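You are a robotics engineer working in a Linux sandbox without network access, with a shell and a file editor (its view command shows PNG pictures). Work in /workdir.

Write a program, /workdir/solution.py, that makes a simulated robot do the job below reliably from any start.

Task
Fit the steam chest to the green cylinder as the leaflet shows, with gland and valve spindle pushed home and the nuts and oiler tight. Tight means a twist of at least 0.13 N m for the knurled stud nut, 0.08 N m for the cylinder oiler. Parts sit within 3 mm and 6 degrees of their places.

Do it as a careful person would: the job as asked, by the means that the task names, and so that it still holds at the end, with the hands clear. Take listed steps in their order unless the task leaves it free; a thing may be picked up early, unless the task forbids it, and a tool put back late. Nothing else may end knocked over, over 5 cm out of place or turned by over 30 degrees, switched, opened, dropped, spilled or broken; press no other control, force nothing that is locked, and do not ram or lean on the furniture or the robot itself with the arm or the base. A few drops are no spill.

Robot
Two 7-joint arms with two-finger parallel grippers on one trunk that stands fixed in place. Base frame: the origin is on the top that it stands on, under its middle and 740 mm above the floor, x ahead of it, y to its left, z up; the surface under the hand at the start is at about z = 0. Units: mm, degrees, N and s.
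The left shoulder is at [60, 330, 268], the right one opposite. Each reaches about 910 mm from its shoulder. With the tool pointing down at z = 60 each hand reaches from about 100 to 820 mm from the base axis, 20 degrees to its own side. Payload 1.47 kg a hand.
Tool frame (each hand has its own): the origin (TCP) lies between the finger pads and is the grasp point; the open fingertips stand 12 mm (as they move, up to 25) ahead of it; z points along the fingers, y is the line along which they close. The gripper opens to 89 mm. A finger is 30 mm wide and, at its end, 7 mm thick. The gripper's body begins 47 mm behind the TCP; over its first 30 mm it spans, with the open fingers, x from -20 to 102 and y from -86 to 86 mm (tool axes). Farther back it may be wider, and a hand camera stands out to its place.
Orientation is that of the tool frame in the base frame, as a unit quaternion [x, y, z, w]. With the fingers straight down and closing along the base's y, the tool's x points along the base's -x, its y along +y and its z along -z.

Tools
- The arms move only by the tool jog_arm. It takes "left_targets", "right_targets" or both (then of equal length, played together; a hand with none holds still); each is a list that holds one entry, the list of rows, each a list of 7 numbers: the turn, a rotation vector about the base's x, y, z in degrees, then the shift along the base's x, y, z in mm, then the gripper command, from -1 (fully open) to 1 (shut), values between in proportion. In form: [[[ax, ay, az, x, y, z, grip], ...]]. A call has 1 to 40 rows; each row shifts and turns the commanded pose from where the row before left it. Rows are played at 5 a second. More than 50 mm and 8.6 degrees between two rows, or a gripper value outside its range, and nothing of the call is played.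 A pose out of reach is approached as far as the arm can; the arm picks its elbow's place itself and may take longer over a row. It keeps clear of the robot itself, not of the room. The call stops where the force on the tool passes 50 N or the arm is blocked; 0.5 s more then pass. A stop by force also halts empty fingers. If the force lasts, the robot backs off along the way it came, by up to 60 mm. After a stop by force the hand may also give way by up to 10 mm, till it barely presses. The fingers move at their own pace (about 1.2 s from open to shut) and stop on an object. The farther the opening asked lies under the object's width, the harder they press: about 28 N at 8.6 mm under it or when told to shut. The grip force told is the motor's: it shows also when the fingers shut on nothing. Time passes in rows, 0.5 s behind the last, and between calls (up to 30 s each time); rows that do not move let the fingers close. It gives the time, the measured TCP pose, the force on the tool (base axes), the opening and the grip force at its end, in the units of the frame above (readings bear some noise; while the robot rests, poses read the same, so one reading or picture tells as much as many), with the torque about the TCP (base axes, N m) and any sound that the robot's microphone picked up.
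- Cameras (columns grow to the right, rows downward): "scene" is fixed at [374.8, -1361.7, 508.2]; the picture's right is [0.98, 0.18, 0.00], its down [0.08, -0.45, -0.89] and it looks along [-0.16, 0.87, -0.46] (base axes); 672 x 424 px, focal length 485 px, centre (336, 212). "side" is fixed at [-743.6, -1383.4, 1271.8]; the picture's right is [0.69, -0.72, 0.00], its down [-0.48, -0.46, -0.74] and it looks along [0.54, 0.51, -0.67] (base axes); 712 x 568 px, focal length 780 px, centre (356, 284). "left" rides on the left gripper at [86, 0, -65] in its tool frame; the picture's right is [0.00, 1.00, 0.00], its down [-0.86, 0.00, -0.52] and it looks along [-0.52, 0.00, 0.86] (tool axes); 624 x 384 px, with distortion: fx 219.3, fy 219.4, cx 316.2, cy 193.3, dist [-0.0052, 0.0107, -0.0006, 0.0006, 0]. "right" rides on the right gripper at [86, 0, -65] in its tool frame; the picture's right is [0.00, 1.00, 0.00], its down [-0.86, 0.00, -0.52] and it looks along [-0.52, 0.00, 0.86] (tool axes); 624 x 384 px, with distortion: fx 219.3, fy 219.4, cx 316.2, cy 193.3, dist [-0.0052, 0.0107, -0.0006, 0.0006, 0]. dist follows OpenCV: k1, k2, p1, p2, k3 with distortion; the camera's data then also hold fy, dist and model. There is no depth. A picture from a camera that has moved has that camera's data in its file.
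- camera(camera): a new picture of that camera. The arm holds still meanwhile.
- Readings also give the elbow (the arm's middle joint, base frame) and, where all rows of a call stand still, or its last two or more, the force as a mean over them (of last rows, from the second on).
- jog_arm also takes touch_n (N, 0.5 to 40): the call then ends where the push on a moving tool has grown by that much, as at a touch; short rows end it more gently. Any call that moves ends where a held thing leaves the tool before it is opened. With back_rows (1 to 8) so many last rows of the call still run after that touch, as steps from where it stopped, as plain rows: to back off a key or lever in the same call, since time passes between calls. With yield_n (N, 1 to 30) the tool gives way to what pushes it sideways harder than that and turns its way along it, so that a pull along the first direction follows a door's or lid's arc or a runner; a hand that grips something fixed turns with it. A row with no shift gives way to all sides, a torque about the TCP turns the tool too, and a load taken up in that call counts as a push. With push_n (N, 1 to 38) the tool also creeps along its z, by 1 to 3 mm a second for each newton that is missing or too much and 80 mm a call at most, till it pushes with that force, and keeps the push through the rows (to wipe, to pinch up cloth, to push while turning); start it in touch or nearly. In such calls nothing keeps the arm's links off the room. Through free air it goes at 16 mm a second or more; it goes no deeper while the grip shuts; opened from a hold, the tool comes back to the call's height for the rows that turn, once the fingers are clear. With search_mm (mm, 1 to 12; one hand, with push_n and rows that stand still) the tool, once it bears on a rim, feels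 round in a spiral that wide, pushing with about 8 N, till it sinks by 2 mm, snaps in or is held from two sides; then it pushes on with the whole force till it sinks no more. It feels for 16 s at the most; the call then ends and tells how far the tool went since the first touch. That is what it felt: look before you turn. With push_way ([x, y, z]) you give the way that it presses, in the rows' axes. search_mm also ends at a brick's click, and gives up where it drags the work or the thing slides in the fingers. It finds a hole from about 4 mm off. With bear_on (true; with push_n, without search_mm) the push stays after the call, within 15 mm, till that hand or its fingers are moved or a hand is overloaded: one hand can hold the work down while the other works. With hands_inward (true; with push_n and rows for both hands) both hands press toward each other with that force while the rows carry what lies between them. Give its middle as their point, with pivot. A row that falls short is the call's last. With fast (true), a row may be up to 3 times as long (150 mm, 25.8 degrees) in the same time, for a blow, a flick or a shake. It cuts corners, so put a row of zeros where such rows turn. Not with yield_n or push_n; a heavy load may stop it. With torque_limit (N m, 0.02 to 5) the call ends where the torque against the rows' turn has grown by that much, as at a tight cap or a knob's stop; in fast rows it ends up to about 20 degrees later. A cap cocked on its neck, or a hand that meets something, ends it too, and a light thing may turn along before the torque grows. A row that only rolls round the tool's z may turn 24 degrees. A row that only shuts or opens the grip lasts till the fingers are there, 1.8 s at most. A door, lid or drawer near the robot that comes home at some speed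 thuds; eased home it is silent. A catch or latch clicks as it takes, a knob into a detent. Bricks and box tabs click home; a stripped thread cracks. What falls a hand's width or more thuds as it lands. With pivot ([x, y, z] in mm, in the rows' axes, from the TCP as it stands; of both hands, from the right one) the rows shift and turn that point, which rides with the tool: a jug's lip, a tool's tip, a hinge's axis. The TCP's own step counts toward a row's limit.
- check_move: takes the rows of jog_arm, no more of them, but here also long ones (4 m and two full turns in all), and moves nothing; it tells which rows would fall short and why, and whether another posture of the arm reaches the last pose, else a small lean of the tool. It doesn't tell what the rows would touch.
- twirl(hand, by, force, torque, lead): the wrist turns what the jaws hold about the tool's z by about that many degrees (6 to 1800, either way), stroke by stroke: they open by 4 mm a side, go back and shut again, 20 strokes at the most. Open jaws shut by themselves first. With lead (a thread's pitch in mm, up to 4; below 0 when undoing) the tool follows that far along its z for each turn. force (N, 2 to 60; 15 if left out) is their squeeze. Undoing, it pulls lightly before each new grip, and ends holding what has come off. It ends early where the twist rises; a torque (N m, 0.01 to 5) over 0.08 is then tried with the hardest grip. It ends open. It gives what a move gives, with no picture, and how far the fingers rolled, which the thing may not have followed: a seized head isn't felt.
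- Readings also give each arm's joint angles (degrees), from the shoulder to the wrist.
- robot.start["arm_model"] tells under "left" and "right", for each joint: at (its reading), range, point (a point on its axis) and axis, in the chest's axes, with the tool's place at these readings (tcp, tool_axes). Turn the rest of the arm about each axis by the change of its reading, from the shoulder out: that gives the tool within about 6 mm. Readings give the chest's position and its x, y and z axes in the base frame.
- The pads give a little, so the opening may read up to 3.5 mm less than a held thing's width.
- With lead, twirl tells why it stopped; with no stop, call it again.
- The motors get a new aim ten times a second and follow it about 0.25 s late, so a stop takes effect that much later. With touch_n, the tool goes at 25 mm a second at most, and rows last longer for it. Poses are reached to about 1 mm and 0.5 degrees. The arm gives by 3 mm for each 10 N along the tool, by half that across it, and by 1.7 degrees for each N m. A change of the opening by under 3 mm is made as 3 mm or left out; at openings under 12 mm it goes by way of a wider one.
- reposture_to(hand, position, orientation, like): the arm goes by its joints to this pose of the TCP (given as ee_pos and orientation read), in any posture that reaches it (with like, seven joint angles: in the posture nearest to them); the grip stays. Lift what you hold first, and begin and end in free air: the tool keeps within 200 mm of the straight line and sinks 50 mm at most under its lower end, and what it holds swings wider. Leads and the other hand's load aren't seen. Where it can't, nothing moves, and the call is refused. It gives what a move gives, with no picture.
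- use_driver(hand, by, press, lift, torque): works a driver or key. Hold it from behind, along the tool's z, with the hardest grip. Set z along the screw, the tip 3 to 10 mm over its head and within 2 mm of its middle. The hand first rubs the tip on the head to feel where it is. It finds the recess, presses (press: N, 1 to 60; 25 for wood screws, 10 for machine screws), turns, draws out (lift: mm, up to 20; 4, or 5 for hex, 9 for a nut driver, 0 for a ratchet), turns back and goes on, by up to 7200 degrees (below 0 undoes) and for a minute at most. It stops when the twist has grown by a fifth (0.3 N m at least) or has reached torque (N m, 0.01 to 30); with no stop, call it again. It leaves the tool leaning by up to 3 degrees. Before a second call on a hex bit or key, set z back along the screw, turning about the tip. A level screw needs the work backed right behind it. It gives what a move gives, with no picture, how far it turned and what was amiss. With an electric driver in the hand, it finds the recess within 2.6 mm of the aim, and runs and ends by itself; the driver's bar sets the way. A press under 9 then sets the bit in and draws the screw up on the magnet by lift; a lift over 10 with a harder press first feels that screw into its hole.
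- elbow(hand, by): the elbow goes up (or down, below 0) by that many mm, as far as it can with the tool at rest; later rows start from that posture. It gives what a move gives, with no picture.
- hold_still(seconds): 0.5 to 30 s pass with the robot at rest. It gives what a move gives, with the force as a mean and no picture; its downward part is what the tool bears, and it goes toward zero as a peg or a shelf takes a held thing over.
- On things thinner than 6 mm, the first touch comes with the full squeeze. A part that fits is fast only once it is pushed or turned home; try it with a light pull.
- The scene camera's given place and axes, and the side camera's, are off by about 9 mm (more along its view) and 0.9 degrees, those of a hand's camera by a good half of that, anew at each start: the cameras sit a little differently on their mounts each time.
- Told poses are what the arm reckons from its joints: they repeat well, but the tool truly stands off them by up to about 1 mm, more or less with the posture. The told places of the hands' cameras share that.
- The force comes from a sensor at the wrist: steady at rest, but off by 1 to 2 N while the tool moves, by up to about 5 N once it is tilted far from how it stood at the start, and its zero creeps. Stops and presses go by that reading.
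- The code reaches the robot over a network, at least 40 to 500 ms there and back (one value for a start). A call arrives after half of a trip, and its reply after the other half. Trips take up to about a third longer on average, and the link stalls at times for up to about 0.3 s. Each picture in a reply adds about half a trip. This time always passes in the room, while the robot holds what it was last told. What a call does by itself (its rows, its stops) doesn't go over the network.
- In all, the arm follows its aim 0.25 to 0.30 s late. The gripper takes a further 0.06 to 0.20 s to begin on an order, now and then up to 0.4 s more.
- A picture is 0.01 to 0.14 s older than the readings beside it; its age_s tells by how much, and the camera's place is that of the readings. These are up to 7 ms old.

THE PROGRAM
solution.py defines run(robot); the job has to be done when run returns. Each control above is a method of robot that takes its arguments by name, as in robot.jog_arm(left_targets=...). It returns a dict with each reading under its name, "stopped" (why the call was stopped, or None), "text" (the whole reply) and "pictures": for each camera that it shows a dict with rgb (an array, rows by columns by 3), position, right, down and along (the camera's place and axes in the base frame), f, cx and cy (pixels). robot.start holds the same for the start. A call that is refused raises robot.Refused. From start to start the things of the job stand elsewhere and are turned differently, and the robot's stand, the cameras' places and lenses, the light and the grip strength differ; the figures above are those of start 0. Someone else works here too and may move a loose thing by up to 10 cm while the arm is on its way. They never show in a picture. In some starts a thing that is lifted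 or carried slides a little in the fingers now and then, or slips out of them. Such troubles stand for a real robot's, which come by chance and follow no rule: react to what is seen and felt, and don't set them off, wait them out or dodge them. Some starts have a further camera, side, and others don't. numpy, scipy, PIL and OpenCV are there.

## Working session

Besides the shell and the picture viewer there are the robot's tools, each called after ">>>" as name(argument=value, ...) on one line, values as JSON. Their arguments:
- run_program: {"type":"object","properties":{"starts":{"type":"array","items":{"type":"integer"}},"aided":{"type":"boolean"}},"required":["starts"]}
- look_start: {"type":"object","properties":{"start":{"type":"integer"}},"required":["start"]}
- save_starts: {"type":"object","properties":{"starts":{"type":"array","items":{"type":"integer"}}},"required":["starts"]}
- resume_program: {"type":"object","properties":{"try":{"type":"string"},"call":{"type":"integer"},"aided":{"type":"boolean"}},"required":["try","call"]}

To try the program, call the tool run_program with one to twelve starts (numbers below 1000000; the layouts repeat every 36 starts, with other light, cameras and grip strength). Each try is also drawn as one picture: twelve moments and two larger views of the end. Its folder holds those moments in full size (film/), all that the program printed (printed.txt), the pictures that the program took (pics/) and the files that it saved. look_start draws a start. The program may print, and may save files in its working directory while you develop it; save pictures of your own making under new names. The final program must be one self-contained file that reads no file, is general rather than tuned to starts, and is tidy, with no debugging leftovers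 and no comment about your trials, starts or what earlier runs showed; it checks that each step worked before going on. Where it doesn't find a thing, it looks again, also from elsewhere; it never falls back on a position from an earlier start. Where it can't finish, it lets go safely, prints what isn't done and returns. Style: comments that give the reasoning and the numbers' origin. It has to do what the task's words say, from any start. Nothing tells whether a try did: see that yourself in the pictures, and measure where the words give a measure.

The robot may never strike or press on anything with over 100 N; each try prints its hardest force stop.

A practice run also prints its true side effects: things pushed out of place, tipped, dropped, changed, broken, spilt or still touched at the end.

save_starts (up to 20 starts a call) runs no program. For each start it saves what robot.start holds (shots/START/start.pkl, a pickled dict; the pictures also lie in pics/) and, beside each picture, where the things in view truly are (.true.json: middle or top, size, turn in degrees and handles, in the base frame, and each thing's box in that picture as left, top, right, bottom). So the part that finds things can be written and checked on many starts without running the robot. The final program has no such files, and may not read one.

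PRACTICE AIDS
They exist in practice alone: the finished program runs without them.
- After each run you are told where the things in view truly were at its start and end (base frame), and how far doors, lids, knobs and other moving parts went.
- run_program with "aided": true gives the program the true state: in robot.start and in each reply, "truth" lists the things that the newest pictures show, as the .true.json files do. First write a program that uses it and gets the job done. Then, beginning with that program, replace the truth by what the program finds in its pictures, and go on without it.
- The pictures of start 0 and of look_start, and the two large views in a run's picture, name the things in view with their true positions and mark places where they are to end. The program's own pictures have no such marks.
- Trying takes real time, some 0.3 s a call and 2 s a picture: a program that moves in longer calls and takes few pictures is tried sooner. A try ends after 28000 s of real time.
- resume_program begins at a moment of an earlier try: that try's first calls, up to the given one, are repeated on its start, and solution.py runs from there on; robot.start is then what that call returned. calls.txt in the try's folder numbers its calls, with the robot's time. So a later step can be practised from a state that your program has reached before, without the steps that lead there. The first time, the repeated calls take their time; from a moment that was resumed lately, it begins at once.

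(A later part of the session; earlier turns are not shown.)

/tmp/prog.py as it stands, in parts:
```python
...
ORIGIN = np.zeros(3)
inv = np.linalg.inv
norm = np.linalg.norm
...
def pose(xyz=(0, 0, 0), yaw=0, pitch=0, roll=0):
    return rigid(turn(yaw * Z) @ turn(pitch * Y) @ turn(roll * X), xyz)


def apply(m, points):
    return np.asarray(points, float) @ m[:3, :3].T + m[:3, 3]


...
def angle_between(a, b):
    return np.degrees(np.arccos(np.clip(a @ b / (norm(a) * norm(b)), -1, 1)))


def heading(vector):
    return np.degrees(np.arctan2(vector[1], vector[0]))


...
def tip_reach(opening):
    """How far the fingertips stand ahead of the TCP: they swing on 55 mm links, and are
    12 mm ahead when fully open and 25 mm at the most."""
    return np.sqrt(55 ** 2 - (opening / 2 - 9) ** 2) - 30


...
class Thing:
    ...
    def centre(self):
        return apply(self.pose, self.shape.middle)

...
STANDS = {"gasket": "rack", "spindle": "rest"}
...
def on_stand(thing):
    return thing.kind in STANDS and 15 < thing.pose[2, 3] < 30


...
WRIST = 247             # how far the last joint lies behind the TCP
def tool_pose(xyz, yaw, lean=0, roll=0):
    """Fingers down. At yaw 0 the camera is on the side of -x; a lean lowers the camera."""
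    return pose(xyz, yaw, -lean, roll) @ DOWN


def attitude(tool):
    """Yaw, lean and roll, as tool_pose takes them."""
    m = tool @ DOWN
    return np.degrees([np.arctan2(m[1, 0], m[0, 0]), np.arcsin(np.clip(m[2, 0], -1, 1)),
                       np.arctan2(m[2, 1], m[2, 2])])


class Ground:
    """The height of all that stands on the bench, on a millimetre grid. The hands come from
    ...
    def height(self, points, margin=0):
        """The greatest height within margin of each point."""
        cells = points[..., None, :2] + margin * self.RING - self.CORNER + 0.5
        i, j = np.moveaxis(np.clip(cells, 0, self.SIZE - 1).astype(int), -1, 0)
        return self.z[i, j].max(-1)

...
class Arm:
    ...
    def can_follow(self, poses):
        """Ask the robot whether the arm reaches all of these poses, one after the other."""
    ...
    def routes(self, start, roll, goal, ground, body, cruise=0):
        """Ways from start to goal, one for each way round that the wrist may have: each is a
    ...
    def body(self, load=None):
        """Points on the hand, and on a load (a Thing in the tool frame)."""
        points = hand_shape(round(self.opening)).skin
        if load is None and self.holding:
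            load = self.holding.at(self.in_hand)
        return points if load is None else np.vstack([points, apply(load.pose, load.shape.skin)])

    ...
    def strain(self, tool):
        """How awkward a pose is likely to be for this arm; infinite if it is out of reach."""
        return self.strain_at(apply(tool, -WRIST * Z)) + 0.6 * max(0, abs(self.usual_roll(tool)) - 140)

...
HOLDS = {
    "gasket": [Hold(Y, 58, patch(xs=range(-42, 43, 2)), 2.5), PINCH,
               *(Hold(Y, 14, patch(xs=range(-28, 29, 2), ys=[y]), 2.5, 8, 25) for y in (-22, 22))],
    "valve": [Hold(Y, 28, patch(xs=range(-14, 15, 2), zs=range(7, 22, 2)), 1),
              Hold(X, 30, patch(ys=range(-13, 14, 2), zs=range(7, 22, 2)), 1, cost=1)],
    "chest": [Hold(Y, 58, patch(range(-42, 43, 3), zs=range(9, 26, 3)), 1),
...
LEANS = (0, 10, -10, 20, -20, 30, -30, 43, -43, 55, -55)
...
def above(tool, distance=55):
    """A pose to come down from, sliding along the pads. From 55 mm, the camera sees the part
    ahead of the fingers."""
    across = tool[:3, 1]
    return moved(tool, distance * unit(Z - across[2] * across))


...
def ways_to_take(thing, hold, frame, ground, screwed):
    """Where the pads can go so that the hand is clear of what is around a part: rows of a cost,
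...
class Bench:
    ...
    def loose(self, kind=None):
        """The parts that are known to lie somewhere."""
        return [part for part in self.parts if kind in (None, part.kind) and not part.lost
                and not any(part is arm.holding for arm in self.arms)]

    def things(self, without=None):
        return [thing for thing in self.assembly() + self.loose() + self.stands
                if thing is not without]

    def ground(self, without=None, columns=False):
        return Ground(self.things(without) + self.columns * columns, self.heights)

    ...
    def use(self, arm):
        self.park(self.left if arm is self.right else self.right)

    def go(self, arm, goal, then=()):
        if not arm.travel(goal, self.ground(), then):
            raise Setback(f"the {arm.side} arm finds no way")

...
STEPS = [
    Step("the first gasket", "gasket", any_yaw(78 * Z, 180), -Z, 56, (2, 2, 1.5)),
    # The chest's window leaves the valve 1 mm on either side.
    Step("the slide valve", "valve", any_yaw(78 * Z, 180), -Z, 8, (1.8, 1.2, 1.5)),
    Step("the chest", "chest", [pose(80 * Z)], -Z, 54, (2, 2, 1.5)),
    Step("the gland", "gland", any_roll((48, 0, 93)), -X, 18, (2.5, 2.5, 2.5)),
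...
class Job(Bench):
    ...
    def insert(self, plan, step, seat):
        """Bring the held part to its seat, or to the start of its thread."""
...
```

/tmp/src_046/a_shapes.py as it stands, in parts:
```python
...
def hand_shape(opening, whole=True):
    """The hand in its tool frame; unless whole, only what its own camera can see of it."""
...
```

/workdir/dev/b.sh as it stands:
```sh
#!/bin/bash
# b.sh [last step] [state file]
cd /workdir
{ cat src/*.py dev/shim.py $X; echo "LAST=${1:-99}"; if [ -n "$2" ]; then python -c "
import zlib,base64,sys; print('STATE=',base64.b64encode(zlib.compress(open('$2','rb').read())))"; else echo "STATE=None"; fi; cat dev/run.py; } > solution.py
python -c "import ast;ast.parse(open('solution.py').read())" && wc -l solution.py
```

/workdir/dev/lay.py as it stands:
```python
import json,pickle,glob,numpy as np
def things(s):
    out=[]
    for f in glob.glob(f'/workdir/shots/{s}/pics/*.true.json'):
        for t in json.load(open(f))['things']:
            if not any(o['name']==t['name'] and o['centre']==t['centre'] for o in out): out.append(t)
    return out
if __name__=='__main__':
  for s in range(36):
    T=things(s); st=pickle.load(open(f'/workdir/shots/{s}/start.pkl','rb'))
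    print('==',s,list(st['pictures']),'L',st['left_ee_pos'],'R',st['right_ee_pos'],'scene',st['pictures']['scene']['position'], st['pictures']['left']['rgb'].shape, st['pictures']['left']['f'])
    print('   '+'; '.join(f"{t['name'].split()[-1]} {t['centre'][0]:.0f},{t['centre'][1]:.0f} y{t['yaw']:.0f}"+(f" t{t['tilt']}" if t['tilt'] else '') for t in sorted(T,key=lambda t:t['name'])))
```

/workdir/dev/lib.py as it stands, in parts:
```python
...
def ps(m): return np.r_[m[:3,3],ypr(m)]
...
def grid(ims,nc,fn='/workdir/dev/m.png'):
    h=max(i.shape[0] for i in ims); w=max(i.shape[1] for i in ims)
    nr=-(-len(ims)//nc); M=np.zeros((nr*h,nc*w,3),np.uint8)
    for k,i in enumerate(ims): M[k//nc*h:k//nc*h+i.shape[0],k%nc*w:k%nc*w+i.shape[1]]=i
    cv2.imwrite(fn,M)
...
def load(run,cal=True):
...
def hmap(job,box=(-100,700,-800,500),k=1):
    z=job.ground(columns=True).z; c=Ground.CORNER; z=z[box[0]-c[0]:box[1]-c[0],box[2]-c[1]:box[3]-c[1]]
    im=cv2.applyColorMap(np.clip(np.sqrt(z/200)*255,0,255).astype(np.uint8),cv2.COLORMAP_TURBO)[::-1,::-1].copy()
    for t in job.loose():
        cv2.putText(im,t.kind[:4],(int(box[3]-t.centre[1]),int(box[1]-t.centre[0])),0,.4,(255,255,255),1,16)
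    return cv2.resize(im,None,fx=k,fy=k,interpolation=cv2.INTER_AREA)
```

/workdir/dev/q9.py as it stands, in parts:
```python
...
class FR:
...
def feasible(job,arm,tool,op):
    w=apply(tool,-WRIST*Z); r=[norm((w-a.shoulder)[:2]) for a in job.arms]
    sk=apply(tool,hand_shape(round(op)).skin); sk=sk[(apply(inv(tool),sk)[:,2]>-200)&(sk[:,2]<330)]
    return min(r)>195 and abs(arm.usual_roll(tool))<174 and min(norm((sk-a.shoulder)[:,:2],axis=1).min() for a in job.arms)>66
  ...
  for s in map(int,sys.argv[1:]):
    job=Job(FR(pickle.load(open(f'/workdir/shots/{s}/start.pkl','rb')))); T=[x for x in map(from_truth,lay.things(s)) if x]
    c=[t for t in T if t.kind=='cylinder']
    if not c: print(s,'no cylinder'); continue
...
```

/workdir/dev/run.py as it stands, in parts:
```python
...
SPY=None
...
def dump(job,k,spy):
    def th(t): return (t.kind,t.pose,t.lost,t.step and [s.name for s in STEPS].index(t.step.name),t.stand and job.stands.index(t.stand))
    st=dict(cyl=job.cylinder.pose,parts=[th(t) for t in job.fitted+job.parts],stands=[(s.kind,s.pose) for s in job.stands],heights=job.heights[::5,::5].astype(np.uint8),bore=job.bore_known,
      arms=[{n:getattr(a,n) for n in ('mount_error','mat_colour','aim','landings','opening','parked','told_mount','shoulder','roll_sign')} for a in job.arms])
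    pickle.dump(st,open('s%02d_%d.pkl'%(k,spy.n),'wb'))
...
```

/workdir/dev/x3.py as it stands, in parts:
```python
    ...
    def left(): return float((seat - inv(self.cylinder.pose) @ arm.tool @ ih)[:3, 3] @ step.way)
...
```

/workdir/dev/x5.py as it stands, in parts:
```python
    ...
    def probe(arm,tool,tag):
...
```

```bash
cd /workdir/dev; cat > q10.py <<'EOF'
from q9 import *
ims=[]
for a in sys.argv[1:]:
    s,kind=a.split(':'); s=int(s)
    job=Job(FR(pickle.load(open(f'/workdir/shots/{s}/start.pkl','rb')))); T=[x for x in map(from_truth,lay.things(s)) if x]
    job.cylinder=[t for t in T if t.kind=='cylinder'][0]; job.parts=[t for t in T if t.kind!='cylinder']
    for p in job.parts:
        if on_stand(p): p.stand=Thing(STANDS[p.kind],p.pose); job.stands.append(p.stand)
    print(s,'cyl',job.cylinder.pose[:2,3])
    for p in job.parts:
        if p.kind==kind: print('   ',p.kind,ps(p.pose),'col',min(norm((p.centre-c.pose[:3,3])[:2]) for c in job.columns[:2]).round(), 'mast',norm(p.centre[:2]).round())
    y=int(job.cylinder.pose[1,3]); im=hmap(job,(-100,500,y-520,y+520),.6); cv2.putText(im,a,(3,14),0,.5,(255,255,255),1,16); ims.append(im)
grid(ims,2)
EOF
python q10.py 2:nut 4:oiler 9:spindle 16:spindle 18:chest 23:nut 31:cover 32:spindle 33:oiler 35:nut
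```

```text
2 cyl [ 296. -185.]
    nut [ 109. -398.    0.   63.    0.    0.] col 84.0 mast 413.0
    nut [387. -48.   0.  86.   0.   0.] col 432.0 mast 390.0
    nut [ 463. -526.    0.  104.    0.    0.] col 448.0 mast 701.0
    nut [  71. -519.    0.   10.    0.    0.] col 189.0 mast 524.0
4 cyl [ 296. -185.]
    oiler [ 202.4  -224.6    10.67 -135.     86.      0.  ] col 158.0 mast 304.0
9 cyl [296.  15.]
    spindle [ 132.24 -238.9    25.    -67.      0.      0.  ] col 139.0 mast 234.0
16 cyl [296.  15.]
    spindle [ 108.68 -216.99   25.    -89.      0.      0.  ] col 159.0 mast 208.0
18 cyl [246.  65.]
    chest [ 22. 127.   0.  59.   0.   0.] col 207.0 mast 129.0
23 cyl [296.  15.]
    nut [ 100. -105.    0. -109.    0.    0.] col 228.0 mast 145.0
    nut [ 299. -274.    0.   83.    0.    0.] col 245.0 mast 406.0
    nut [ 505. -263.    0.   26.    0.    0.] col 450.0 mast 569.0
    nut [ 107. -252.    0.   48.    0.    0.] col 91.0 mast 274.0
31 cyl [ 296. -185.]
    cover [ 126.  -209.     0.5  -32.     0.     0. ] col 138.0 mast 244.0
32 cyl [296.  15.]
    spindle [ 114.4  -219.85   25.    -85.      0.      0.  ] col 157.0 mast 212.0
33 cyl [296.  15.]
    oiler [ 136.09 -254.68   10.67  138.     86.      0.  ] col 108.0 mast 271.0
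35 cyl [296.  15.]
    nut [ 308. -145.    0.  -86.    0.    0.] col 309.0 mast 340.0
    nut [ 70. -53.   0.  90.   0.   0.] col 277.0 mast 88.0
    nut [ 87.  11.   0. -25.   0.   0.] col 320.0 mast 88.0
    nut [ 250. -166.    0.  -77.    0.    0.] col 251.0 mast 300.0
```

View /workdir/dev/m.png

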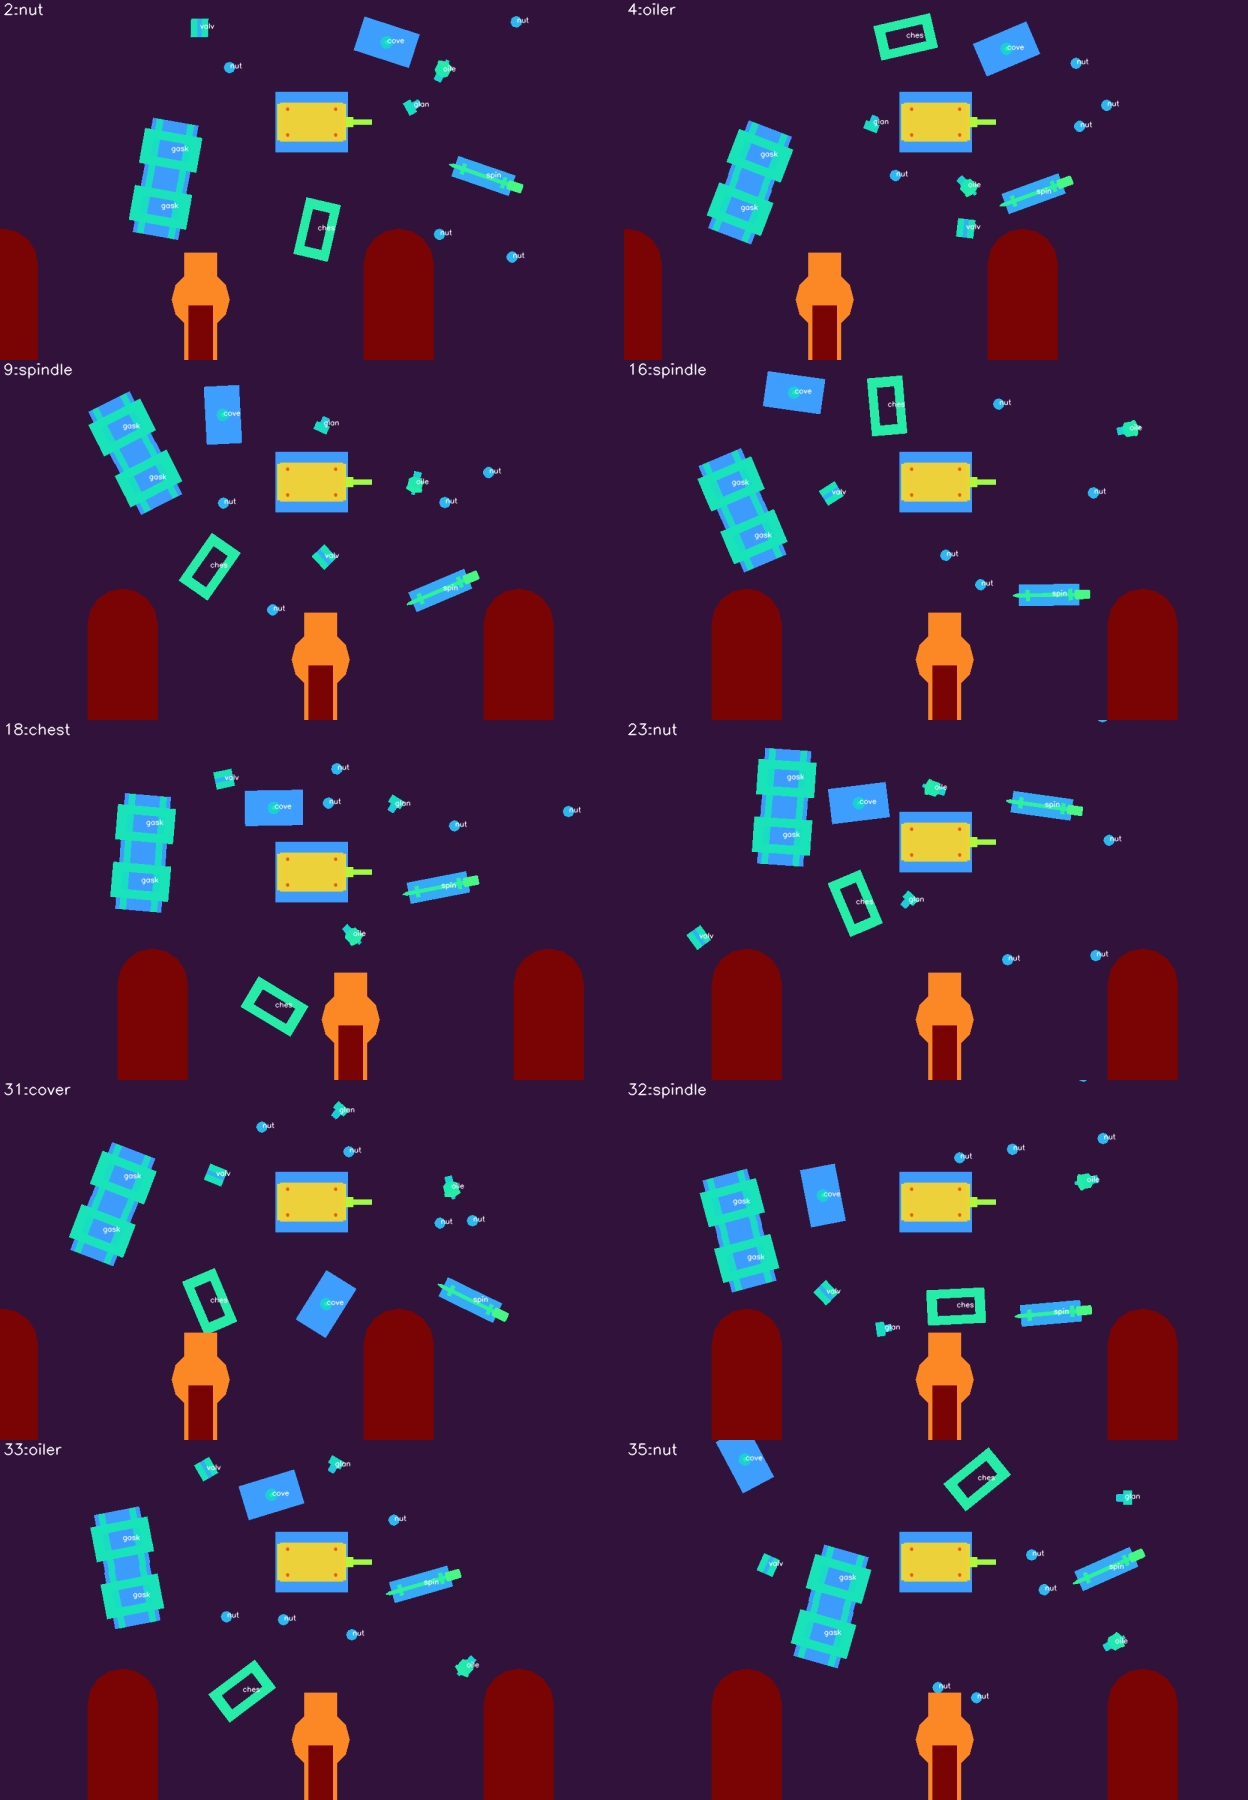

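```bash
cd /workdir; ls shots/2 shots/2/pics shots/35/pics; sed -n '/^def column\|"column"/,+12p' src/a_shapes.py | head -60; python - <<'EOF'
import cv2,glob,numpy as np
ims=[]
for s in (2,23,35,16):
    f=sorted(glob.glob(f'/workdir/shots/{s}/pics/*scene*.png'))[0]
    im=cv2.imread(f); ims.append(im)
cv2.imwrite('/workdir/dev/m.png',np.vstack([np.hstack(ims[:2]),np.hstack(ims[2:])]) if len({i.shape for i in ims})==1 else np.vstack([np.hstack([cv2.resize(i,(672,424)) for i in ims[:2]]),np.hstack([cv2.resize(i,(672,424)) for i in ims[2:]])]))
EOF
```

```text
shots/2:
pics
start.pkl

shots/2/pics:
000_left.json
000_left.png
000_left.true.json
000_right.json
000_right.png
000_right.true.json
000_scene.json
000_scene.png
000_scene.true.json
000_side.json
000_side.png
000_side.true.json

shots/35/pics:
000_left.json
000_left.png
000_left.true.json
000_right.json
000_right.png
000_right.true.json
000_scene.json
000_scene.png
000_scene.true.json
000_side.json
000_side.png
000_side.true.json
def column_shape():
    """An arm's column. The hands come from ahead, so the room behind it is closed to them too."""
    s = Shape()
    s.lathe(None, ORIGIN, Z, [(0, 58), (300, 58)], sides=16, outlined=False)
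    s.box(None, (-250, 0), (-58, 58), (0, 300))
    return s


def mast_shape():
    """The robot's mast at the origin: a round foot, a plate, and a pole that leans back."""
    s = Shape()
    s.lathe(None, ORIGIN, Z, [(0, 48), (110, 48)], outlined=False)
    s.box(None, (-110, 78), (-27, 27), (0, 110))
          "rack": rack_shape(), "rest": rest_shape(), "column": column_shape(),
          "mast": mast_shape()}

FULL_OPENING = 89


def tip_reach(opening):
    """How far the fingertips stand ahead of the TCP: they swing on 55 mm links, and are
    12 mm ahead when fully open and 25 mm at the most."""
    return np.sqrt(55 ** 2 - (opening / 2 - 9) ** 2) - 30


@functools.lru_cache(maxsize=None)
```

View /workdir/dev/m.png

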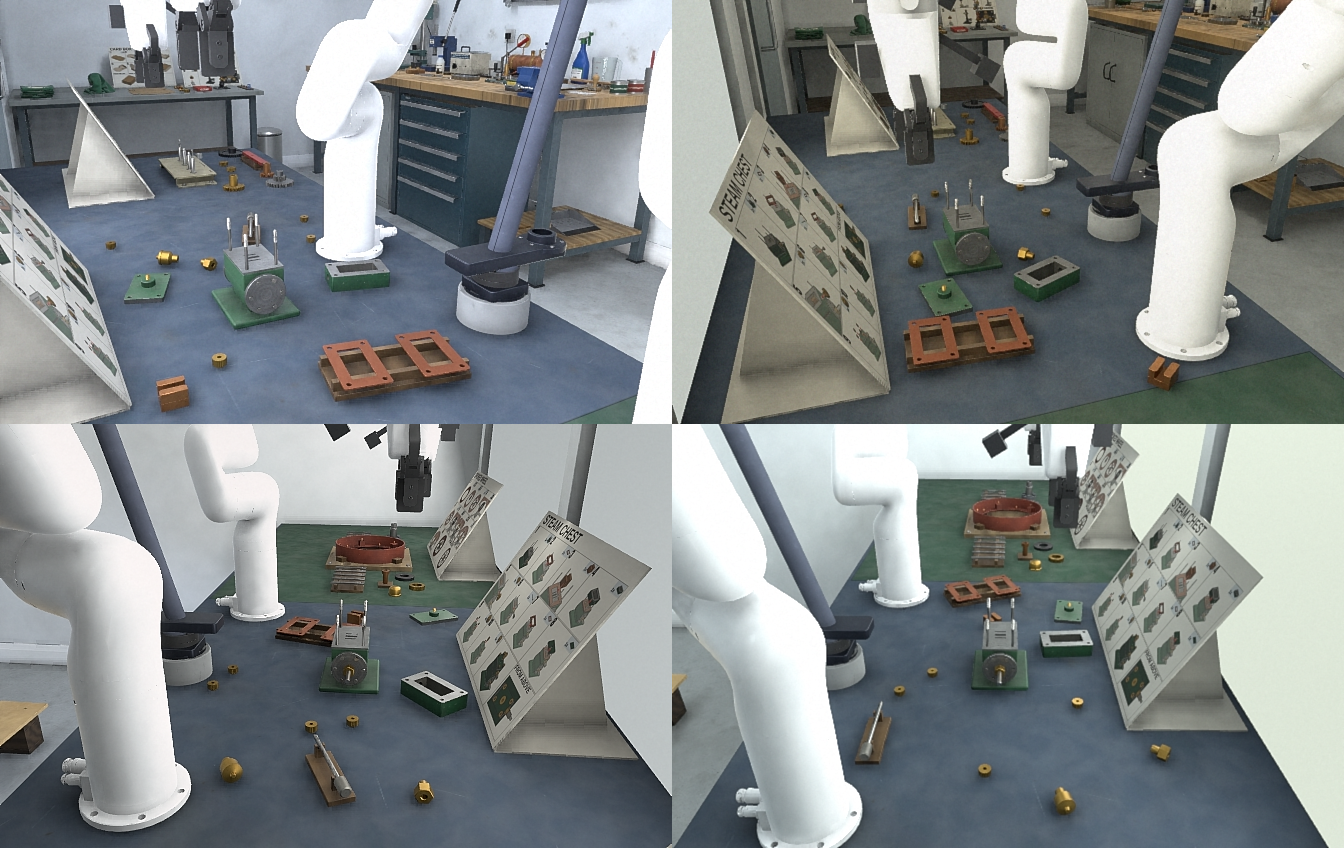

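```bash
cd /workdir/dev; cat > q11.py <<'EOF'
from q9 import *
def setup(s,kind):
    job=Job(FR(pickle.load(open(f'/workdir/shots/{s}/start.pkl','rb')))); T=[x for x in map(from_truth,lay.things(s)) if x]
    job.cylinder=[t for t in T if t.kind=='cylinder'][0]; job.parts=[t for t in T if t.kind!='cylinder']
    for p in job.parts:
        if on_stand(p): p.stand=Thing(STANDS[p.kind],p.pose); job.stands.append(p.stand)
    part=min(job.loose(kind),key=lambda p:min(norm((p.centre-c.pose[:3,3])[:2]) for c in job.columns))
    for st in STEPS:
        if st.kind==kind: break
        p=job.loose(st.kind)
        if p: p=p[0]; job.parts.remove(p); job.fitted.append(p); p.pose=job.cylinder.pose@st.seats[0]
    return job,part
if __name__=='__main__':
  for a in sys.argv[1:]:
    s,kind=a.split(':'); job,thing=setup(int(s),kind); g=job.ground(thing,True); print(a,ps(thing.pose))
    n=0
    for hi,hold in enumerate(HOLDS[kind]):
      for side in (-1,1):
        out=[]
        for lean in sorted(LEANS):
            across = side * thing.pose[:3, :3] @ hold.across
            roll = 90 - angle_between(across, Z)
            if abs(roll)>45: continue
            start = pose(apply(thing.pose, hold.points.mean(0)), heading(across) - 90, roll=roll) @ tool_pose(ORIGIN, 0, lean)
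            frame = inv(thing.pose) @ start
            w=ways_to_take(thing,hold,frame,g,False)
            t=start@pose(w[w[:,0].argmin(),2:]) if len(w) else start
            out.append(f"{lean}:{'W' if len(w) else '-'}"+''.join((arm.side[0] if arm.strain(t)<np.inf else '')+(arm.side[0].upper() if arm.strain(t)<np.inf and feasible(job,arm,t,hold.width+14) else '') for arm in job.arms))
        if out: print('  ',hi,side,'yaw %4.0f roll %3.0f'%(attitude(start)[0],roll),' '.join(out))
EOF
python q11.py 2:nut 4:oiler 9:spindle 16:spindle 18:chest 23:nut 31:cover 33:oiler 35:nut
```

```text
2:nut [ 109. -398.    0.   63.    0.    0.]
   0 -1 yaw -117 roll   0 -55:-r -43:-r -30:- -20:- -10:- 0:- 10:- 20:- 30:- 43:- 55:-lr
   0 1 yaw   63 roll   0 -55:-lr -43:- -30:- -20:- -10:- 0:- 10:- 20:- 30:- 43:-r 55:-r
   1 -1 yaw  -87 roll   0 -55:Wr -43:-r -30:-r -20:- -10:- 0:- 10:- 20:- 30:- 43:- 55:-
   1 1 yaw   93 roll   0 -55:- -43:- -30:- -20:- -10:- 0:- 10:- 20:- 30:-r 43:-r 55:-r
   2 -1 yaw  -57 roll   0 -55:Wr -43:-r -30:-r -20:- -10:- 0:- 10:- 20:- 30:- 43:- 55:-
   2 1 yaw  123 roll   0 -55:- -43:- -30:- -20:- -10:- 0:- 10:- 20:- 30:-r 43:-r 55:-r
   3 -1 yaw  -27 roll   0 -55:-r -43:-r -30:-r -20:- -10:- 0:- 10:- 20:- 30:- 43:- 55:-
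   3 1 yaw  153 roll   0 -55:- -43:- -30:- -20:- -10:- 0:- 10:- 20:- 30:-r 43:-r 55:-r
   4 -1 yaw    3 roll   0 -55:-r -43:-r -30:-r -20:- -10:- 0:- 10:- 20:- 30:- 43:- 55:-
   4 1 yaw -177 roll   0 -55:- -43:- -30:- -20:- -10:- 0:- 10:- 20:- 30:-r 43:-r 55:-r
   5 -1 yaw   33 roll   0 -55:-lr -43:-lr -30:- -20:- -10:- 0:- 10:- 20:- 30:- 43:-r 55:-r
   5 1 yaw -147 roll   0 -55:-r -43:-r -30:- -20:- -10:- 0:- 10:- 20:- 30:- 43:-lr 55:-lr
4:oiler [ 202.4  -224.6    10.67 -135.     86.      0.  ]
   0 -1 yaw   45 roll   0 -55:-lLrR -43:-lLrR -30:-lLrR -20:-lLrR -10:-lr 0:- 10:- 20:- 30:- 43:- 55:-
   0 1 yaw -135 roll   0 -55:- -43:- -30:- -20:- -10:- 0:- 10:-lLrR 20:-lLrR 30:-lLrR 43:-lLrR 55:-lLrR
   1 -1 yaw   83 roll -30 -55:-lLrR -43:-lLrR -30:-lLr -20:-lLr -10:-lr 0:- 10:- 20:- 30:- 43:- 55:-
   1 1 yaw -168 roll  30 -55:- -43:- -30:- -20:- -10:- 0:- 10:-lLrR 20:-lLrR 30:-lLrR 43:-lLrR 55:-lLrR
   5 -1 yaw -102 roll -30 -55:- -43:- -30:- -20:- -10:- 0:-lLrR 10:-lLrR 20:-lLrR 30:-lLrR 43:-lLrR 55:-lLrR
   5 1 yaw    7 roll  30 -55:-lLrR -43:-lLrR -30:-lLrR -20:-lLrR -10:-lLrR 0:-lr 10:- 20:- 30:- 43:- 55:-
9:spindle [ 132.24 -238.9    25.    -67.      0.      0.  ]
   0 -1 yaw  113 roll   0 -55:-lLrR -43:-lLrR -30:WlLrR -20:- -10:- 0:- 10:- 20:- 30:- 43:- 55:-r
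   0 1 yaw  -67 roll   0 -55:-r -43:- -30:- -20:- -10:- 0:- 10:- 20:- 30:WlLrR 43:-lLrR 55:-lLrR
16:spindle [ 108.68 -216.99   25.    -89.      0.      0.  ]
   0 -1 yaw   91 roll   0 -55:-lLrR -43:WlLrR -30:-lr -20:-lr -10:- 0:- 10:- 20:- 30:- 43:- 55:-
   0 1 yaw  -89 roll   0 -55:- -43:- -30:- -20:- -10:- 0:- 10:- 20:Wlr 30:WlrR 43:WlrR 55:-lrR
18:chest [ 22. 127.   0.  59.   0.   0.]
   0 -1 yaw -121 roll   0 -55:- -43:- -30:- -20:- -10:-lL 0:-lLrR 10:- 20:- 30:- 43:- 55:-
   0 1 yaw   59 roll   0 -55:- -43:- -30:- -20:- -10:- 0:-lLrR 10:-lL 20:- 30:- 43:- 55:-
   1 -1 yaw -121 roll   0 -55:- -43:- -30:- -20:- -10:-lL 0:-lLrR 10:- 20:- 30:- 43:- 55:-
   1 1 yaw   59 roll   0 -55:- -43:- -30:- -20:- -10:- 0:-lLrR 10:-lL 20:- 30:- 43:- 55:-
   2 -1 yaw -121 roll   0 -55:- -43:- -30:- -20:- -10:-lL 0:-lL 10:- 20:- 30:- 43:- 55:-
   2 1 yaw   59 roll   0 -55:- -43:- -30:- -20:- -10:- 0:-lL 10:-lL 20:- 30:- 43:- 55:-
23:nut [ 107. -252.    0.   48.    0.    0.]
   0 -1 yaw -132 roll   0 -55:- -43:- -30:- -20:- -10:- 0:- 10:- 20:- 30:Wlr 43:-lr 55:-lr
   0 1 yaw   48 roll   0 -55:-lr -43:-lr -30:-lr -20:- -10:- 0:- 10:- 20:- 30:- 43:- 55:-
   1 -1 yaw -102 roll   0 -55:- -43:- -30:- -20:- -10:- 0:- 10:- 20:- 30:Wlr 43:-lr 55:-lr
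   1 1 yaw   78 roll   0 -55:-lr -43:-lr -30:-lr -20:- -10:- 0:- 10:- 20:- 30:- 43:- 55:-
   2 -1 yaw  -72 roll   0 -55:- -43:- -30:- -20:- -10:- 0:- 10:- 20:- 30:Wlr 43:-lr 55:-lr
   2 1 yaw  108 roll   0 -55:-lr -43:-lr -30:-lr -20:- -10:- 0:- 10:- 20:- 30:- 43:- 55:-
   3 -1 yaw  -42 roll   0 -55:-r -43:- -30:- -20:- -10:- 0:- 10:- 20:- 30:- 43:-r 55:-r
   3 1 yaw  138 roll   0 -55:-r -43:-r -30:- -20:- -10:- 0:- 10:- 20:- 30:- 43:- 55:-r
   4 -1 yaw  -12 roll   0 -55:Wlr -43:-lr -30:- -20:- -10:- 0:- 10:- 20:- 30:- 43:- 55:-r
   4 1 yaw  168 roll   0 -55:-r -43:- -30:- -20:- -10:- 0:- 10:- 20:- 30:- 43:-lr 55:-lr
   5 -1 yaw   18 roll   0 -55:Wlr -43:-lr -30:-lr -20:- -10:- 0:- 10:- 20:- 30:- 43:- 55:-
   5 1 yaw -162 roll   0 -55:- -43:- -30:- -20:- -10:- 0:- 10:- 20:- 30:Wlr 43:-lr 55:-lr
31:cover [ 126.  -209.     0.5  -32.     0.     0. ]
   0 -1 yaw  148 roll   0 -55:-rR -43:-rR -30:Wlr -20:- -10:- 0:- 10:- 20:- 30:Wlr 43:-lr 55:-lr
   0 1 yaw  -32 roll   0 -55:-lr -43:-lr -30:Wlr -20:- -10:- 0:- 10:- 20:- 30:Wlr 43:-rR 55:-rR
33:oiler [ 136.09 -254.68   10.67  138.     86.      0.  ]
   0 -1 yaw  -42 roll   0 -55:-r -43:-r -30:- -20:- -10:- 0:- 10:- 20:- 30:- 43:-r 55:-r
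   0 1 yaw  138 roll   0 -55:-r -43:-r -30:- -20:- -10:- 0:- 10:- 20:- 30:- 43:-r 55:-r
   1 -1 yaw   -4 roll -30 -55:-lLrR -43:-lLrR -30:-lLrR -20:-lLrR -10:-lLrR 0:-lLrR 10:-lLrR 20:-lLrR 30:-lLrR 43:-lLrR 55:-rR
   1 1 yaw  105 roll  30 -55:-rR -43:-lLrR -30:-lLrR -20:-lLrR -10:-lLrR 0:-lLrR 10:-lLrR 20:-lLrR 30:-lLrR 43:-lLrR 55:-lLrR
   5 -1 yaw  171 roll -30 -55:-r -43:-r -30:- -20:- -10:- 0:- 10:- 20:- 30:- 43:- 55:-r
   5 1 yaw  -80 roll  30 -55:-r -43:- -30:- -20:- -10:- 0:- 10:- 20:- 30:- 43:-r 55:-r
35:nut [ 87.  11.   0. -25.   0.   0.]
   0 -1 yaw  155 roll   0 -55:-lL -43:-lL -30:- -20:- -10:-lLrR 0:-lLrR 10:-lLrR 20:-lLrR 30:-lLrR 43:-lLrR 55:-lLrR
   0 1 yaw  -25 roll   0 -55:-lLrR -43:-lLrR -30:-lLrR -20:-lLrR -10:-lLrR 0:-lLrR 10:-lLrR 20:- 30:- 43:-lL 55:-lL
   1 -1 yaw -175 roll   0 -55:- -43:- -30:- -20:- -10:-lLrR 0:-lLrR 10:-lLrR 20:-lLrR 30:-lLrR 43:-lLrR 55:-lLrR
   1 1 yaw    5 roll   0 -55:-lLrR -43:-lLrR -30:-lLrR -20:-lLrR -10:-lLrR 0:-lLrR 10:-lLrR 20:- 30:- 43:- 55:-
   2 -1 yaw -145 roll   0 -55:-rR -43:-rR -30:- -20:- -10:-lLrR 0:-lLrR 10:-lLrR 20:-lLrR 30:-lLrR 43:-lLrR 55:-lLrR
   2 1 yaw   35 roll   0 -55:-lLrR -43:-lLrR -30:-lLrR -20:-lLrR -10:-lLrR 0:-lLrR 10:-lLrR 20:- 30:- 43:-rR 55:-rR
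   3 -1 yaw -115 roll   0 -55:- -43:-r -30:-lLrR -20:-lLrR -10:-lLrR 0:-lLrR 10:-lLrR 20:-lLrR 30:-lLrR 43:-lr 55:-
   3 1 yaw   65 roll   0 -55:- -43:-lr -30:-lLrR -20:-lLrR -10:-lLrR 0:-lLrR 10:-lLrR 20:-lLrR 30:-lLrR 43:-r 55:-
   4 -1 yaw  -85 roll   0 -55:- -43:- -30:-lrR -20:-lrR -10:-lrR 0:-lrR 10:-lrR 20:-lrR 30:-lrR 43:- 55:-
   4 1 yaw   95 roll   0 -55:- -43:- -30:-lLrR -20:-lLrR -10:-lLrR 0:-lLrR 10:-lLrR 20:-lLrR 30:-lLrR 43:- 55:-
   5 -1 yaw  -55 roll   0 -55:-lLrR -43:-lLrR -30:-lLrR -20:-lLrR -10:-lLrR 0:-lLrR 10:-lLrR 20:-lLrR 30:-lL 43:-l 55:-
   5 1 yaw  125 roll   0 -55:- -43:-l -30:-lL -20:-lLrR -10:-lLrR 0:-lLrR 10:-lLrR 20:-lLrR 30:-lLrR 43:-lLrR 55:-lLrR
```

```bash
cd /workdir/dev; sed -n '/^def mast_shape/,/^def calibr/p' ../src/a_shapes.py | head -90; cat > /tmp/d1.py <<'EOF'
import sys; sys.path.insert(0,'/workdir/dev')
from q11 import *
job,thing=setup(18,'chest'); g=job.ground(thing,True)
hold=HOLDS['chest'][0]
for side in (-1,1):
    across = side * thing.pose[:3, :3] @ hold.across
    start = pose(apply(thing.pose, hold.points.mean(0)), heading(across) - 90) @ tool_pose(ORIGIN, 0, 0)
    sk=hand_shape(72).skin; sk=sk[sk[:,2]<-25]; P=apply(start,sk); r=P[:,2]-g.height(P,5); i=r.argsort()[:3]; print(sk[i],P[i],r[i])
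EOF
python /tmp/d1.py
```

```text
def mast_shape():
    """The robot's mast at the origin: a round foot, a plate, and a pole that leans back."""
    s = Shape()
    s.lathe(None, ORIGIN, Z, [(0, 48), (110, 48)], outlined=False)
    s.box(None, (-110, 78), (-27, 27), (0, 110))
    s.box(None, (-250, -10), (-20, 20), (0, 300))
    return s


SHAPES = {"cylinder": cylinder_shape(), "gasket": gasket_shape(), "valve": valve_shape(),
          "chest": chest_shape(), "gland": gland_shape(), "spindle": spindle_shape(),
          "cover": cover_shape(), "nut": nut_shape(), "oiler": oiler_shape(),
          "rack": rack_shape(), "rest": rest_shape(), "column": column_shape(),
          "mast": mast_shape()}

FULL_OPENING = 89


def tip_reach(opening):
    """How far the fingertips stand ahead of the TCP: they swing on 55 mm links, and are
    12 mm ahead when fully open and 25 mm at the most."""
    return np.sqrt(55 ** 2 - (opening / 2 - 9) ** 2) - 30


@functools.lru_cache(maxsize=None)
def hand_shape(opening, whole=True):
    """The hand in its tool frame; unless whole, only what its own camera can see of it."""
    s = Shape()
    half, tip = opening / 2, tip_reach(opening)
    knuckle = (half + 55 - 0.14 * opening, -35 - 0.37 * opening)
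    link = [(half, tip - 42), (half + 17, tip - 42), knuckle, (50, -95), (half / 2, -50)]
    for side in (-1, 1):
        s.box(None, (-15, 15), (side * half, side * (half + 7)), (tip - 42, tip))
        s.box(None, (-12, 12), (side * (half + 7), side * (half + 14)), (tip - 42, tip - 8))
        s.solid(None, [(x, side * y, z) for x in (-15, 15) for y, z in link])
    s.solid(None, [(side * x, y, z) for side in (-1, 1) for y in (-52, 52)
                   for x, z in ((21, -47), (30, -77), (40, -170))])
    if whole:
        s.box(None, (74, 108), (-24, 24), (-100, -60))      # the camera
        s.box(None, (-63, -35), (-20, 20), (-122, -82))     # a box opposite it
        s.lathe(None, ORIGIN, Z, [(-200, 50), (-170, 46)], sides=8, outlined=False)
        # The forearm ends 76 mm beside the tool's axis, on a side that the robot chooses.
        s.lathe(None, ORIGIN, Z, [(-295, 100), (-247, 125), (-200, 100)], outlined=False)
    return s


class Thing:
    def __init__(self, kind, at, shape=None):
        self.kind, self.pose = kind, at
        self.shape = shape or SHAPES[kind]
        self.score = 0.0        # how well it matched the pictures in which it was found
        self.lost = False       # then the pose only tells where it was last known to be
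        self.stand = None       # the wood on which it was laid out, until it is taken off
        self.failed_grips = []  # an arm and a tool pose each
        self.step = None        # once it is fitted: the step of the leaflet

    @property
    def centre(self):
        return apply(self.pose, self.shape.middle)

    def at(self, other_pose):
        return Thing(self.kind, other_pose, self.shape)
[[-103.8   28.6 -221.5]
 [-119.8    0.  -237.2]
 [-121.9    0.  -241.1]] [[ -6.95  23.3  238.  ]
 [-39.7   24.31 253.7 ]
 [-40.78  22.51 257.6 ]] [-62.  -46.3 -42.4]
[[108.  -24.  -60. ]
 [105.9 -24.  -60. ]
 [108.  -18.  -60. ]] [[-13.05  22.07  76.5 ]
 [-11.97  23.87  76.5 ]
 [-18.2   25.16  76.5 ]] [-223.5 -223.5 -223.5]
```

```bash
cd /workdir/dev; cat x5.py | head -50; cat > x6.py <<'EOF'
def _work(job,errors):
    rng=np.random.default_rng(1); out=[]; robot=job.left.robot
    texts=[]
    _cm=SPY.r.check_move
    class R:
        Refused=SPY.Refused
        def check_move(s,**k):
            r=_cm(**k); texts.append(r['text']); return r
        def __getattr__(s,n): return getattr(SPY,n)
    for a in job.arms: a.robot=R()
    g=Ground([])
    for arm,n in ((job.right,900),(job.left,250)):
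        job.use(arm); arm.opening=32
        job.go(arm,tool_pose((400,-200 if arm is job.right else 100,260),180))
        k=0
        while k<n:
            if rng.random()<0.72:
                r=rng.choice([84,92,110,125,140]); a=np.radians(rng.uniform(-100,100)); p=np.array([60+r*np.cos(a),-330+r*np.sin(a),rng.choice([3,3,18])])
                lean=rng.choice([0,20,-20,30,-30,30,-30,43,-43,43,-43,55,-55])
            else:
                p=np.array([(87,11,3),(70,-53,3),(22,127,10),(100,-105,3),(110,20,3),(60,70,3)][rng.integers(6)],float); lean=rng.choice([0,10,-10,20,-20,30,-30,43,-43])
            tool=tool_pose(p+0.26*abs(lean)*Z,rng.uniform(0,360),lean,rng.choice([0,0,0,15,-15,30,-30]))@pose(-tip_reach(32)*Z)
            w=apply(tool,-WRIST*Z)
            if min(norm((w-b.shoulder)[:2]) for b in job.arms)<165 or norm((w-arm.shoulder)[:2])>700 or w[0]<-20: continue
            k+=1; texts.clear(); ok=False
            for poses,_ in arm.routes(arm.aim,arm.roll,above(tool),g,arm.body(),arm.CRUISE):
                if arm.can_follow(poses+[tool]): ok=True; break
            out.append((arm.side,tool,ok,list(texts)))
        pickle.dump(out,open('probe.pkl','wb'))
Job.work=_work
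EOF
cd ..; X=dev/x6.py dev/b.sh
```

```text
def run(robot):
    job=Job(robot); g=Ground([]); out=open('probe.txt','w')
    def probe(arm,tool,tag):
        res='-'
        for poses,final in arm.routes(arm.aim,arm.roll,above(tool),g,arm.body(),200):
            said=[]
            class R:
                Refused=robot.Refused
                def check_move(s,**k):
                    r=robot.check_move(**k); said.append(r['text']); return r
            arm.robot=R(); ok=arm.can_follow(poses+[tool]); arm.robot=robot
            print(tag,arm.side,*np.round(tp(tool)).astype(int),'roll',round(final),'OK' if ok else said and said[0].split('\n')[0],file=out,flush=True)
            if ok: break
    job.park(job.left) if False else None
    for arm in job.arms:
        side=np.sign(arm.shoulder[1]); arm.travel(tool_pose((160,690*side,300),180+60*side),g)
    R,L=job.right,job.left
    R.opening=L.opening=42
    R.travel(tool_pose((380,-200,220),180),g)
    for r in (134,165,200):
        for yaw in range(0,360,30):
            for lean in (0,10,-10,20,-20,30,-30):
                if r>134 and abs(lean)>20: continue
                probe(R,tool_pose(R.shoulder*(1,1,0)+pose(yaw=30)[:3,0]*r+(0,0,28),30+yaw+5,lean),f'own{r}')
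    for xy in ((91,99),(130,0),(91,-99)):
        for yaw in range(7,360,30):
            for lean in (0,20,-20): probe(R,tool_pose((*xy,25),yaw,lean),'mast')
    for k,park in enumerate((tool_pose((160,-690,300),120),tool_pose((-150,-640,330),60))):
        print('park',R.travel(park,g),R.reply['right_joint angles'],file=out)
        if k==0: L.travel(tool_pose((380,100,220),180),g)
        for xy in ((177,-264),(127,-214),(60,-190)):
            for yaw in range(5,360,30):
                for lean in (0,20,-20): probe(L,tool_pose((*xy,28),yaw,lean),f'other{k}')
2506 solution.py
```

>>> run_program(starts=[17], aided=true)

```text
start 17: the program ran to its end; ended at 571 s after 1252 calls; force stops 0; side effects: none; picture: runs/047_start17/film.png
truly, at the start (base frame, mm): copper gasket middle [116.0, 66.0, 21.0], turned -96.0 degrees; steam chest middle [175.0, -114.0, 13.0], turned -29.0 degrees; slide valve middle [178.0, -263.0, 11.0], turned -55.0 degrees; brass gland middle [438.0, -398.0, 10.0], turned 36.0 degrees; valve spindle middle [169.0, -470.0, 25.0], turned -70.0 degrees; copper gasket middle [211.0, 56.0, 21.0], turned -96.0 degrees; chest cover middle [443.0, 36.0, 13.0], turned -80.0 degrees; cylinder oiler middle [376.0, -276.0, 12.0], turned 99.0 degrees; knurled stud nut middle [449.0, -84.0, 6.0], turned -21.0 degrees; knurled stud nut middle [150.0, -197.0, 6.0], turned 145.0 degrees; knurled stud nut middle [385.0, -114.0, 6.0], turned -34.0 degrees; knurled stud nut middle [271.0, -498.0, 6.0], turned -87.0 degrees; green cylinder middle [296.0, -204.0, 65.0], turned -90.0 degrees; leaflet middle [595.0, -255.0, 133.0], turned -92.0 degrees; spindle rest middle [169.0, -473.0, 14.0], turned -70.0 degrees; gasket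 rack middle [163.0, 61.0, 10.0], turned -96.0 degrees
truly, at the end (base frame, mm): copper gasket middle [116.0, 66.0, 21.0], turned -96.0 degrees; steam chest middle [175.0, -114.0, 13.0], turned -29.0 degrees; slide valve middle [178.0, -263.0, 11.0], turned -55.0 degrees; brass gland middle [438.0, -398.0, 10.0], turned 36.0 degrees; valve spindle middle [169.0, -470.0, 25.0], turned -70.0 degrees; copper gasket middle [211.0, 56.0, 21.0], turned -96.0 degrees; chest cover middle [443.0, 36.0, 13.0], turned -80.0 degrees; cylinder oiler middle [376.0, -276.0, 12.0], turned 99.0 degrees; knurled stud nut middle [449.0, -84.0, 6.0], turned -21.0 degrees; knurled stud nut middle [150.0, -197.0, 6.0], turned 145.0 degrees; knurled stud nut middle [385.0, -114.0, 6.0], turned -34.0 degrees; knurled stud nut middle [271.0, -498.0, 6.0], turned -87.0 degrees; idler gear middle [131.0, -840.0, 19.0], turned -73.0 degrees; double gear middle [6.0, -835.0, 19.0], turned -56.0 degrees; steel spoke middle [256.0, 481.0, 22.0], turned 1.0 degrees; spindle rest middle [169.0, -473.0, 14.0], turned -70.0 degrees
Not fitted: the first gasket, the slide valve, the chest, the gland, the valve spindle, the second gasket, the cover, nut 1, nut 2, nut 3, nut 4, the oiler.
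571 s; real 747 cpu 48
```

```bash
cd /workdir/dev; cat > /tmp/d2.py <<'EOF'
import sys; sys.path.insert(0,'/workdir/dev')
from lib import *
import re,collections
P=pickle.load(open('/workdir/runs/047_start17/probe.pkl','rb')); print(len(P))
c=collections.Counter()
for s,t,ok,tx in P:
    for x in tx: c[re.sub(r'[-0-9.]+','N',x.split('\n')[0])[:260]]+=1
for k,v in c.most_common(14): print(v,k)
sk=hand_shape(32).skin
rows=[]
for s,t,ok,tx in P:
    W=apply(t,sk); d=norm(W[:,:2]-(60,-330),axis=1); w=apply(t,-WRIST*Z)
    f=sk[:,2]>-30; b=(sk[:,2]<=-30)&(sk[:,2]>-200)
    rows.append((s=='right',ok,norm(w[:2]-(60,-330)),d[f].min(),d[b].min(),norm(t[:2,3]),attitude(t)[1],W[sk[:,2]>-200,2].min(),norm(t[:2,3]-(60,-330))))
R=np.array(rows,float)
for side in (1,0):
  A=R[(R[:,0]==side)&(R[:,8]<175)]
  print('side',side,len(A))
  for name,i,bins in (('wrist',2,[165,180,190,200,215,230,260,400]),('finger',3,[0,55,60,65,70,75,80,90,110,200]),('body',4,[0,50,60,65,70,75,80,90,110,200])):
    print(' ',name,[f"{a}:{int(A[(A[:,i]>=a)&(A[:,i]<b),1].sum())}/{((A[:,i]>=a)&(A[:,i]<b)).sum()}" for a,b in zip(bins,bins[1:])])
  B=A[(A[:,2]>215)&(A[:,4]>85)]; i=3; bins=[0,55,60,65,70,75,80,90,110,200]
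  print('  finger|rest ok',[f"{a}:{int(B[(B[:,i]>=a)&(B[:,i]<b),1].sum())}/{((B[:,i]>=a)&(B[:,i]<b)).sum()}" for a,b in zip(bins,bins[1:])])
EOF
python /tmp/d2.py
```

```text
1150
627 every row is in reach
141 right hand would fall short: row N, N (row N: the arm would meet the robot's body; short by N mm and N degrees; no clear posture reaches the last pose from here)
91 right hand would fall short: row N (row N: the arm would meet the robot's body; short by N mm and N degrees; no clear posture reaches the last pose from here; it does with the tool turned by [N, N, N] degrees about the base axes)
75 right hand would fall short: row N, N (row N: the arm would meet the robot's body; short by N mm and N degrees; no clear posture reaches the last pose from here; it does with the tool turned by [N, N, N] degrees about the base axes)
37 right hand would fall short: row N, N, N (row N: the arm would meet the robot's body; short by N mm and N degrees; no clear posture reaches the last pose from here)
35 right hand would fall short: row N (row N: the arm would meet the robot's body; short by N mm and N degrees; no clear posture reaches the last pose from here)
30 left hand would fall short: row N (row N: the arm would meet the robot's body; short by N mm and N degrees; no clear posture reaches the last pose from here; it does with the tool turned by [N, N, N] degrees about the base axes)
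25 left hand would fall short: row N, N (row N: the arm would meet the robot's body; short by N mm and N degrees; no clear posture reaches the last pose from here)
20 right hand would fall short: row N, N (row N: the arm would meet the robot's body; short by N mm and N degrees; another posture of the arm reaches the last pose)
19 right hand would fall short: row N, N, N (row N: the arm would meet the robot's body; short by N mm and N degrees; no clear posture reaches the last pose from here; it does with the tool turned by [N, N, N] degrees about the base axes)
19 right hand would fall short: row N (row N: the arm would meet the robot's body; short by N mm and N degrees; another posture of the arm reaches the last pose)
14 left hand would fall short: row N, N (row N: the arm would meet the robot's body; short by N mm and N degrees; no clear posture reaches the last pose from here; it does with the tool turned by [N, N, N] degrees about the base axes)
10 left hand would fall short: row N, N, N, N, N (row N: the arm is stretched; short by N mm and N degrees; no clear posture reaches the last pose from here)
9 right hand would fall short: row N, N, N (row N: the arm would meet the other arm; short by N mm and N degrees; another posture of the arm reaches the last pose)
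side 1 593
  wrist ['165:2/36', '180:2/27', '190:8/37', '200:18/63', '215:22/68', '230:57/115', '260:192/247']
  finger ['0:0/50', '55:0/35', '60:0/38', '65:3/50', '70:8/50', '75:9/36', '80:43/75', '90:117/134', '110:121/125']
  body ['0:0/94', '50:3/49', '60:7/36', '65:7/24', '70:17/45', '75:20/41', '80:41/65', '90:78/100', '110:128/139']
  finger|rest ok ['0:0/0', '55:0/0', '60:0/2', '65:2/12', '70:6/25', '75:6/9', '80:17/22', '90:80/82', '110:108/111']
side 0 117
  wrist ['165:0/13', '180:1/8', '190:0/8', '200:2/8', '215:2/11', '230:11/31', '260:21/38']
  finger ['0:0/14', '55:0/8', '60:0/11', '65:1/14', '70:2/9', '75:2/7', '80:4/13', '90:17/24', '110:11/17']
  body ['0:0/25', '50:1/13', '60:1/9', '65:0/3', '70:0/10', '75:2/6', '80:7/17', '90:12/15', '110:14/19']
  finger|rest ok ['0:0/0', '55:0/0', '60:0/1', '65:1/5', '70:2/2', '75:2/4', '80:2/3', '90:10/11', '110:11/15']
```

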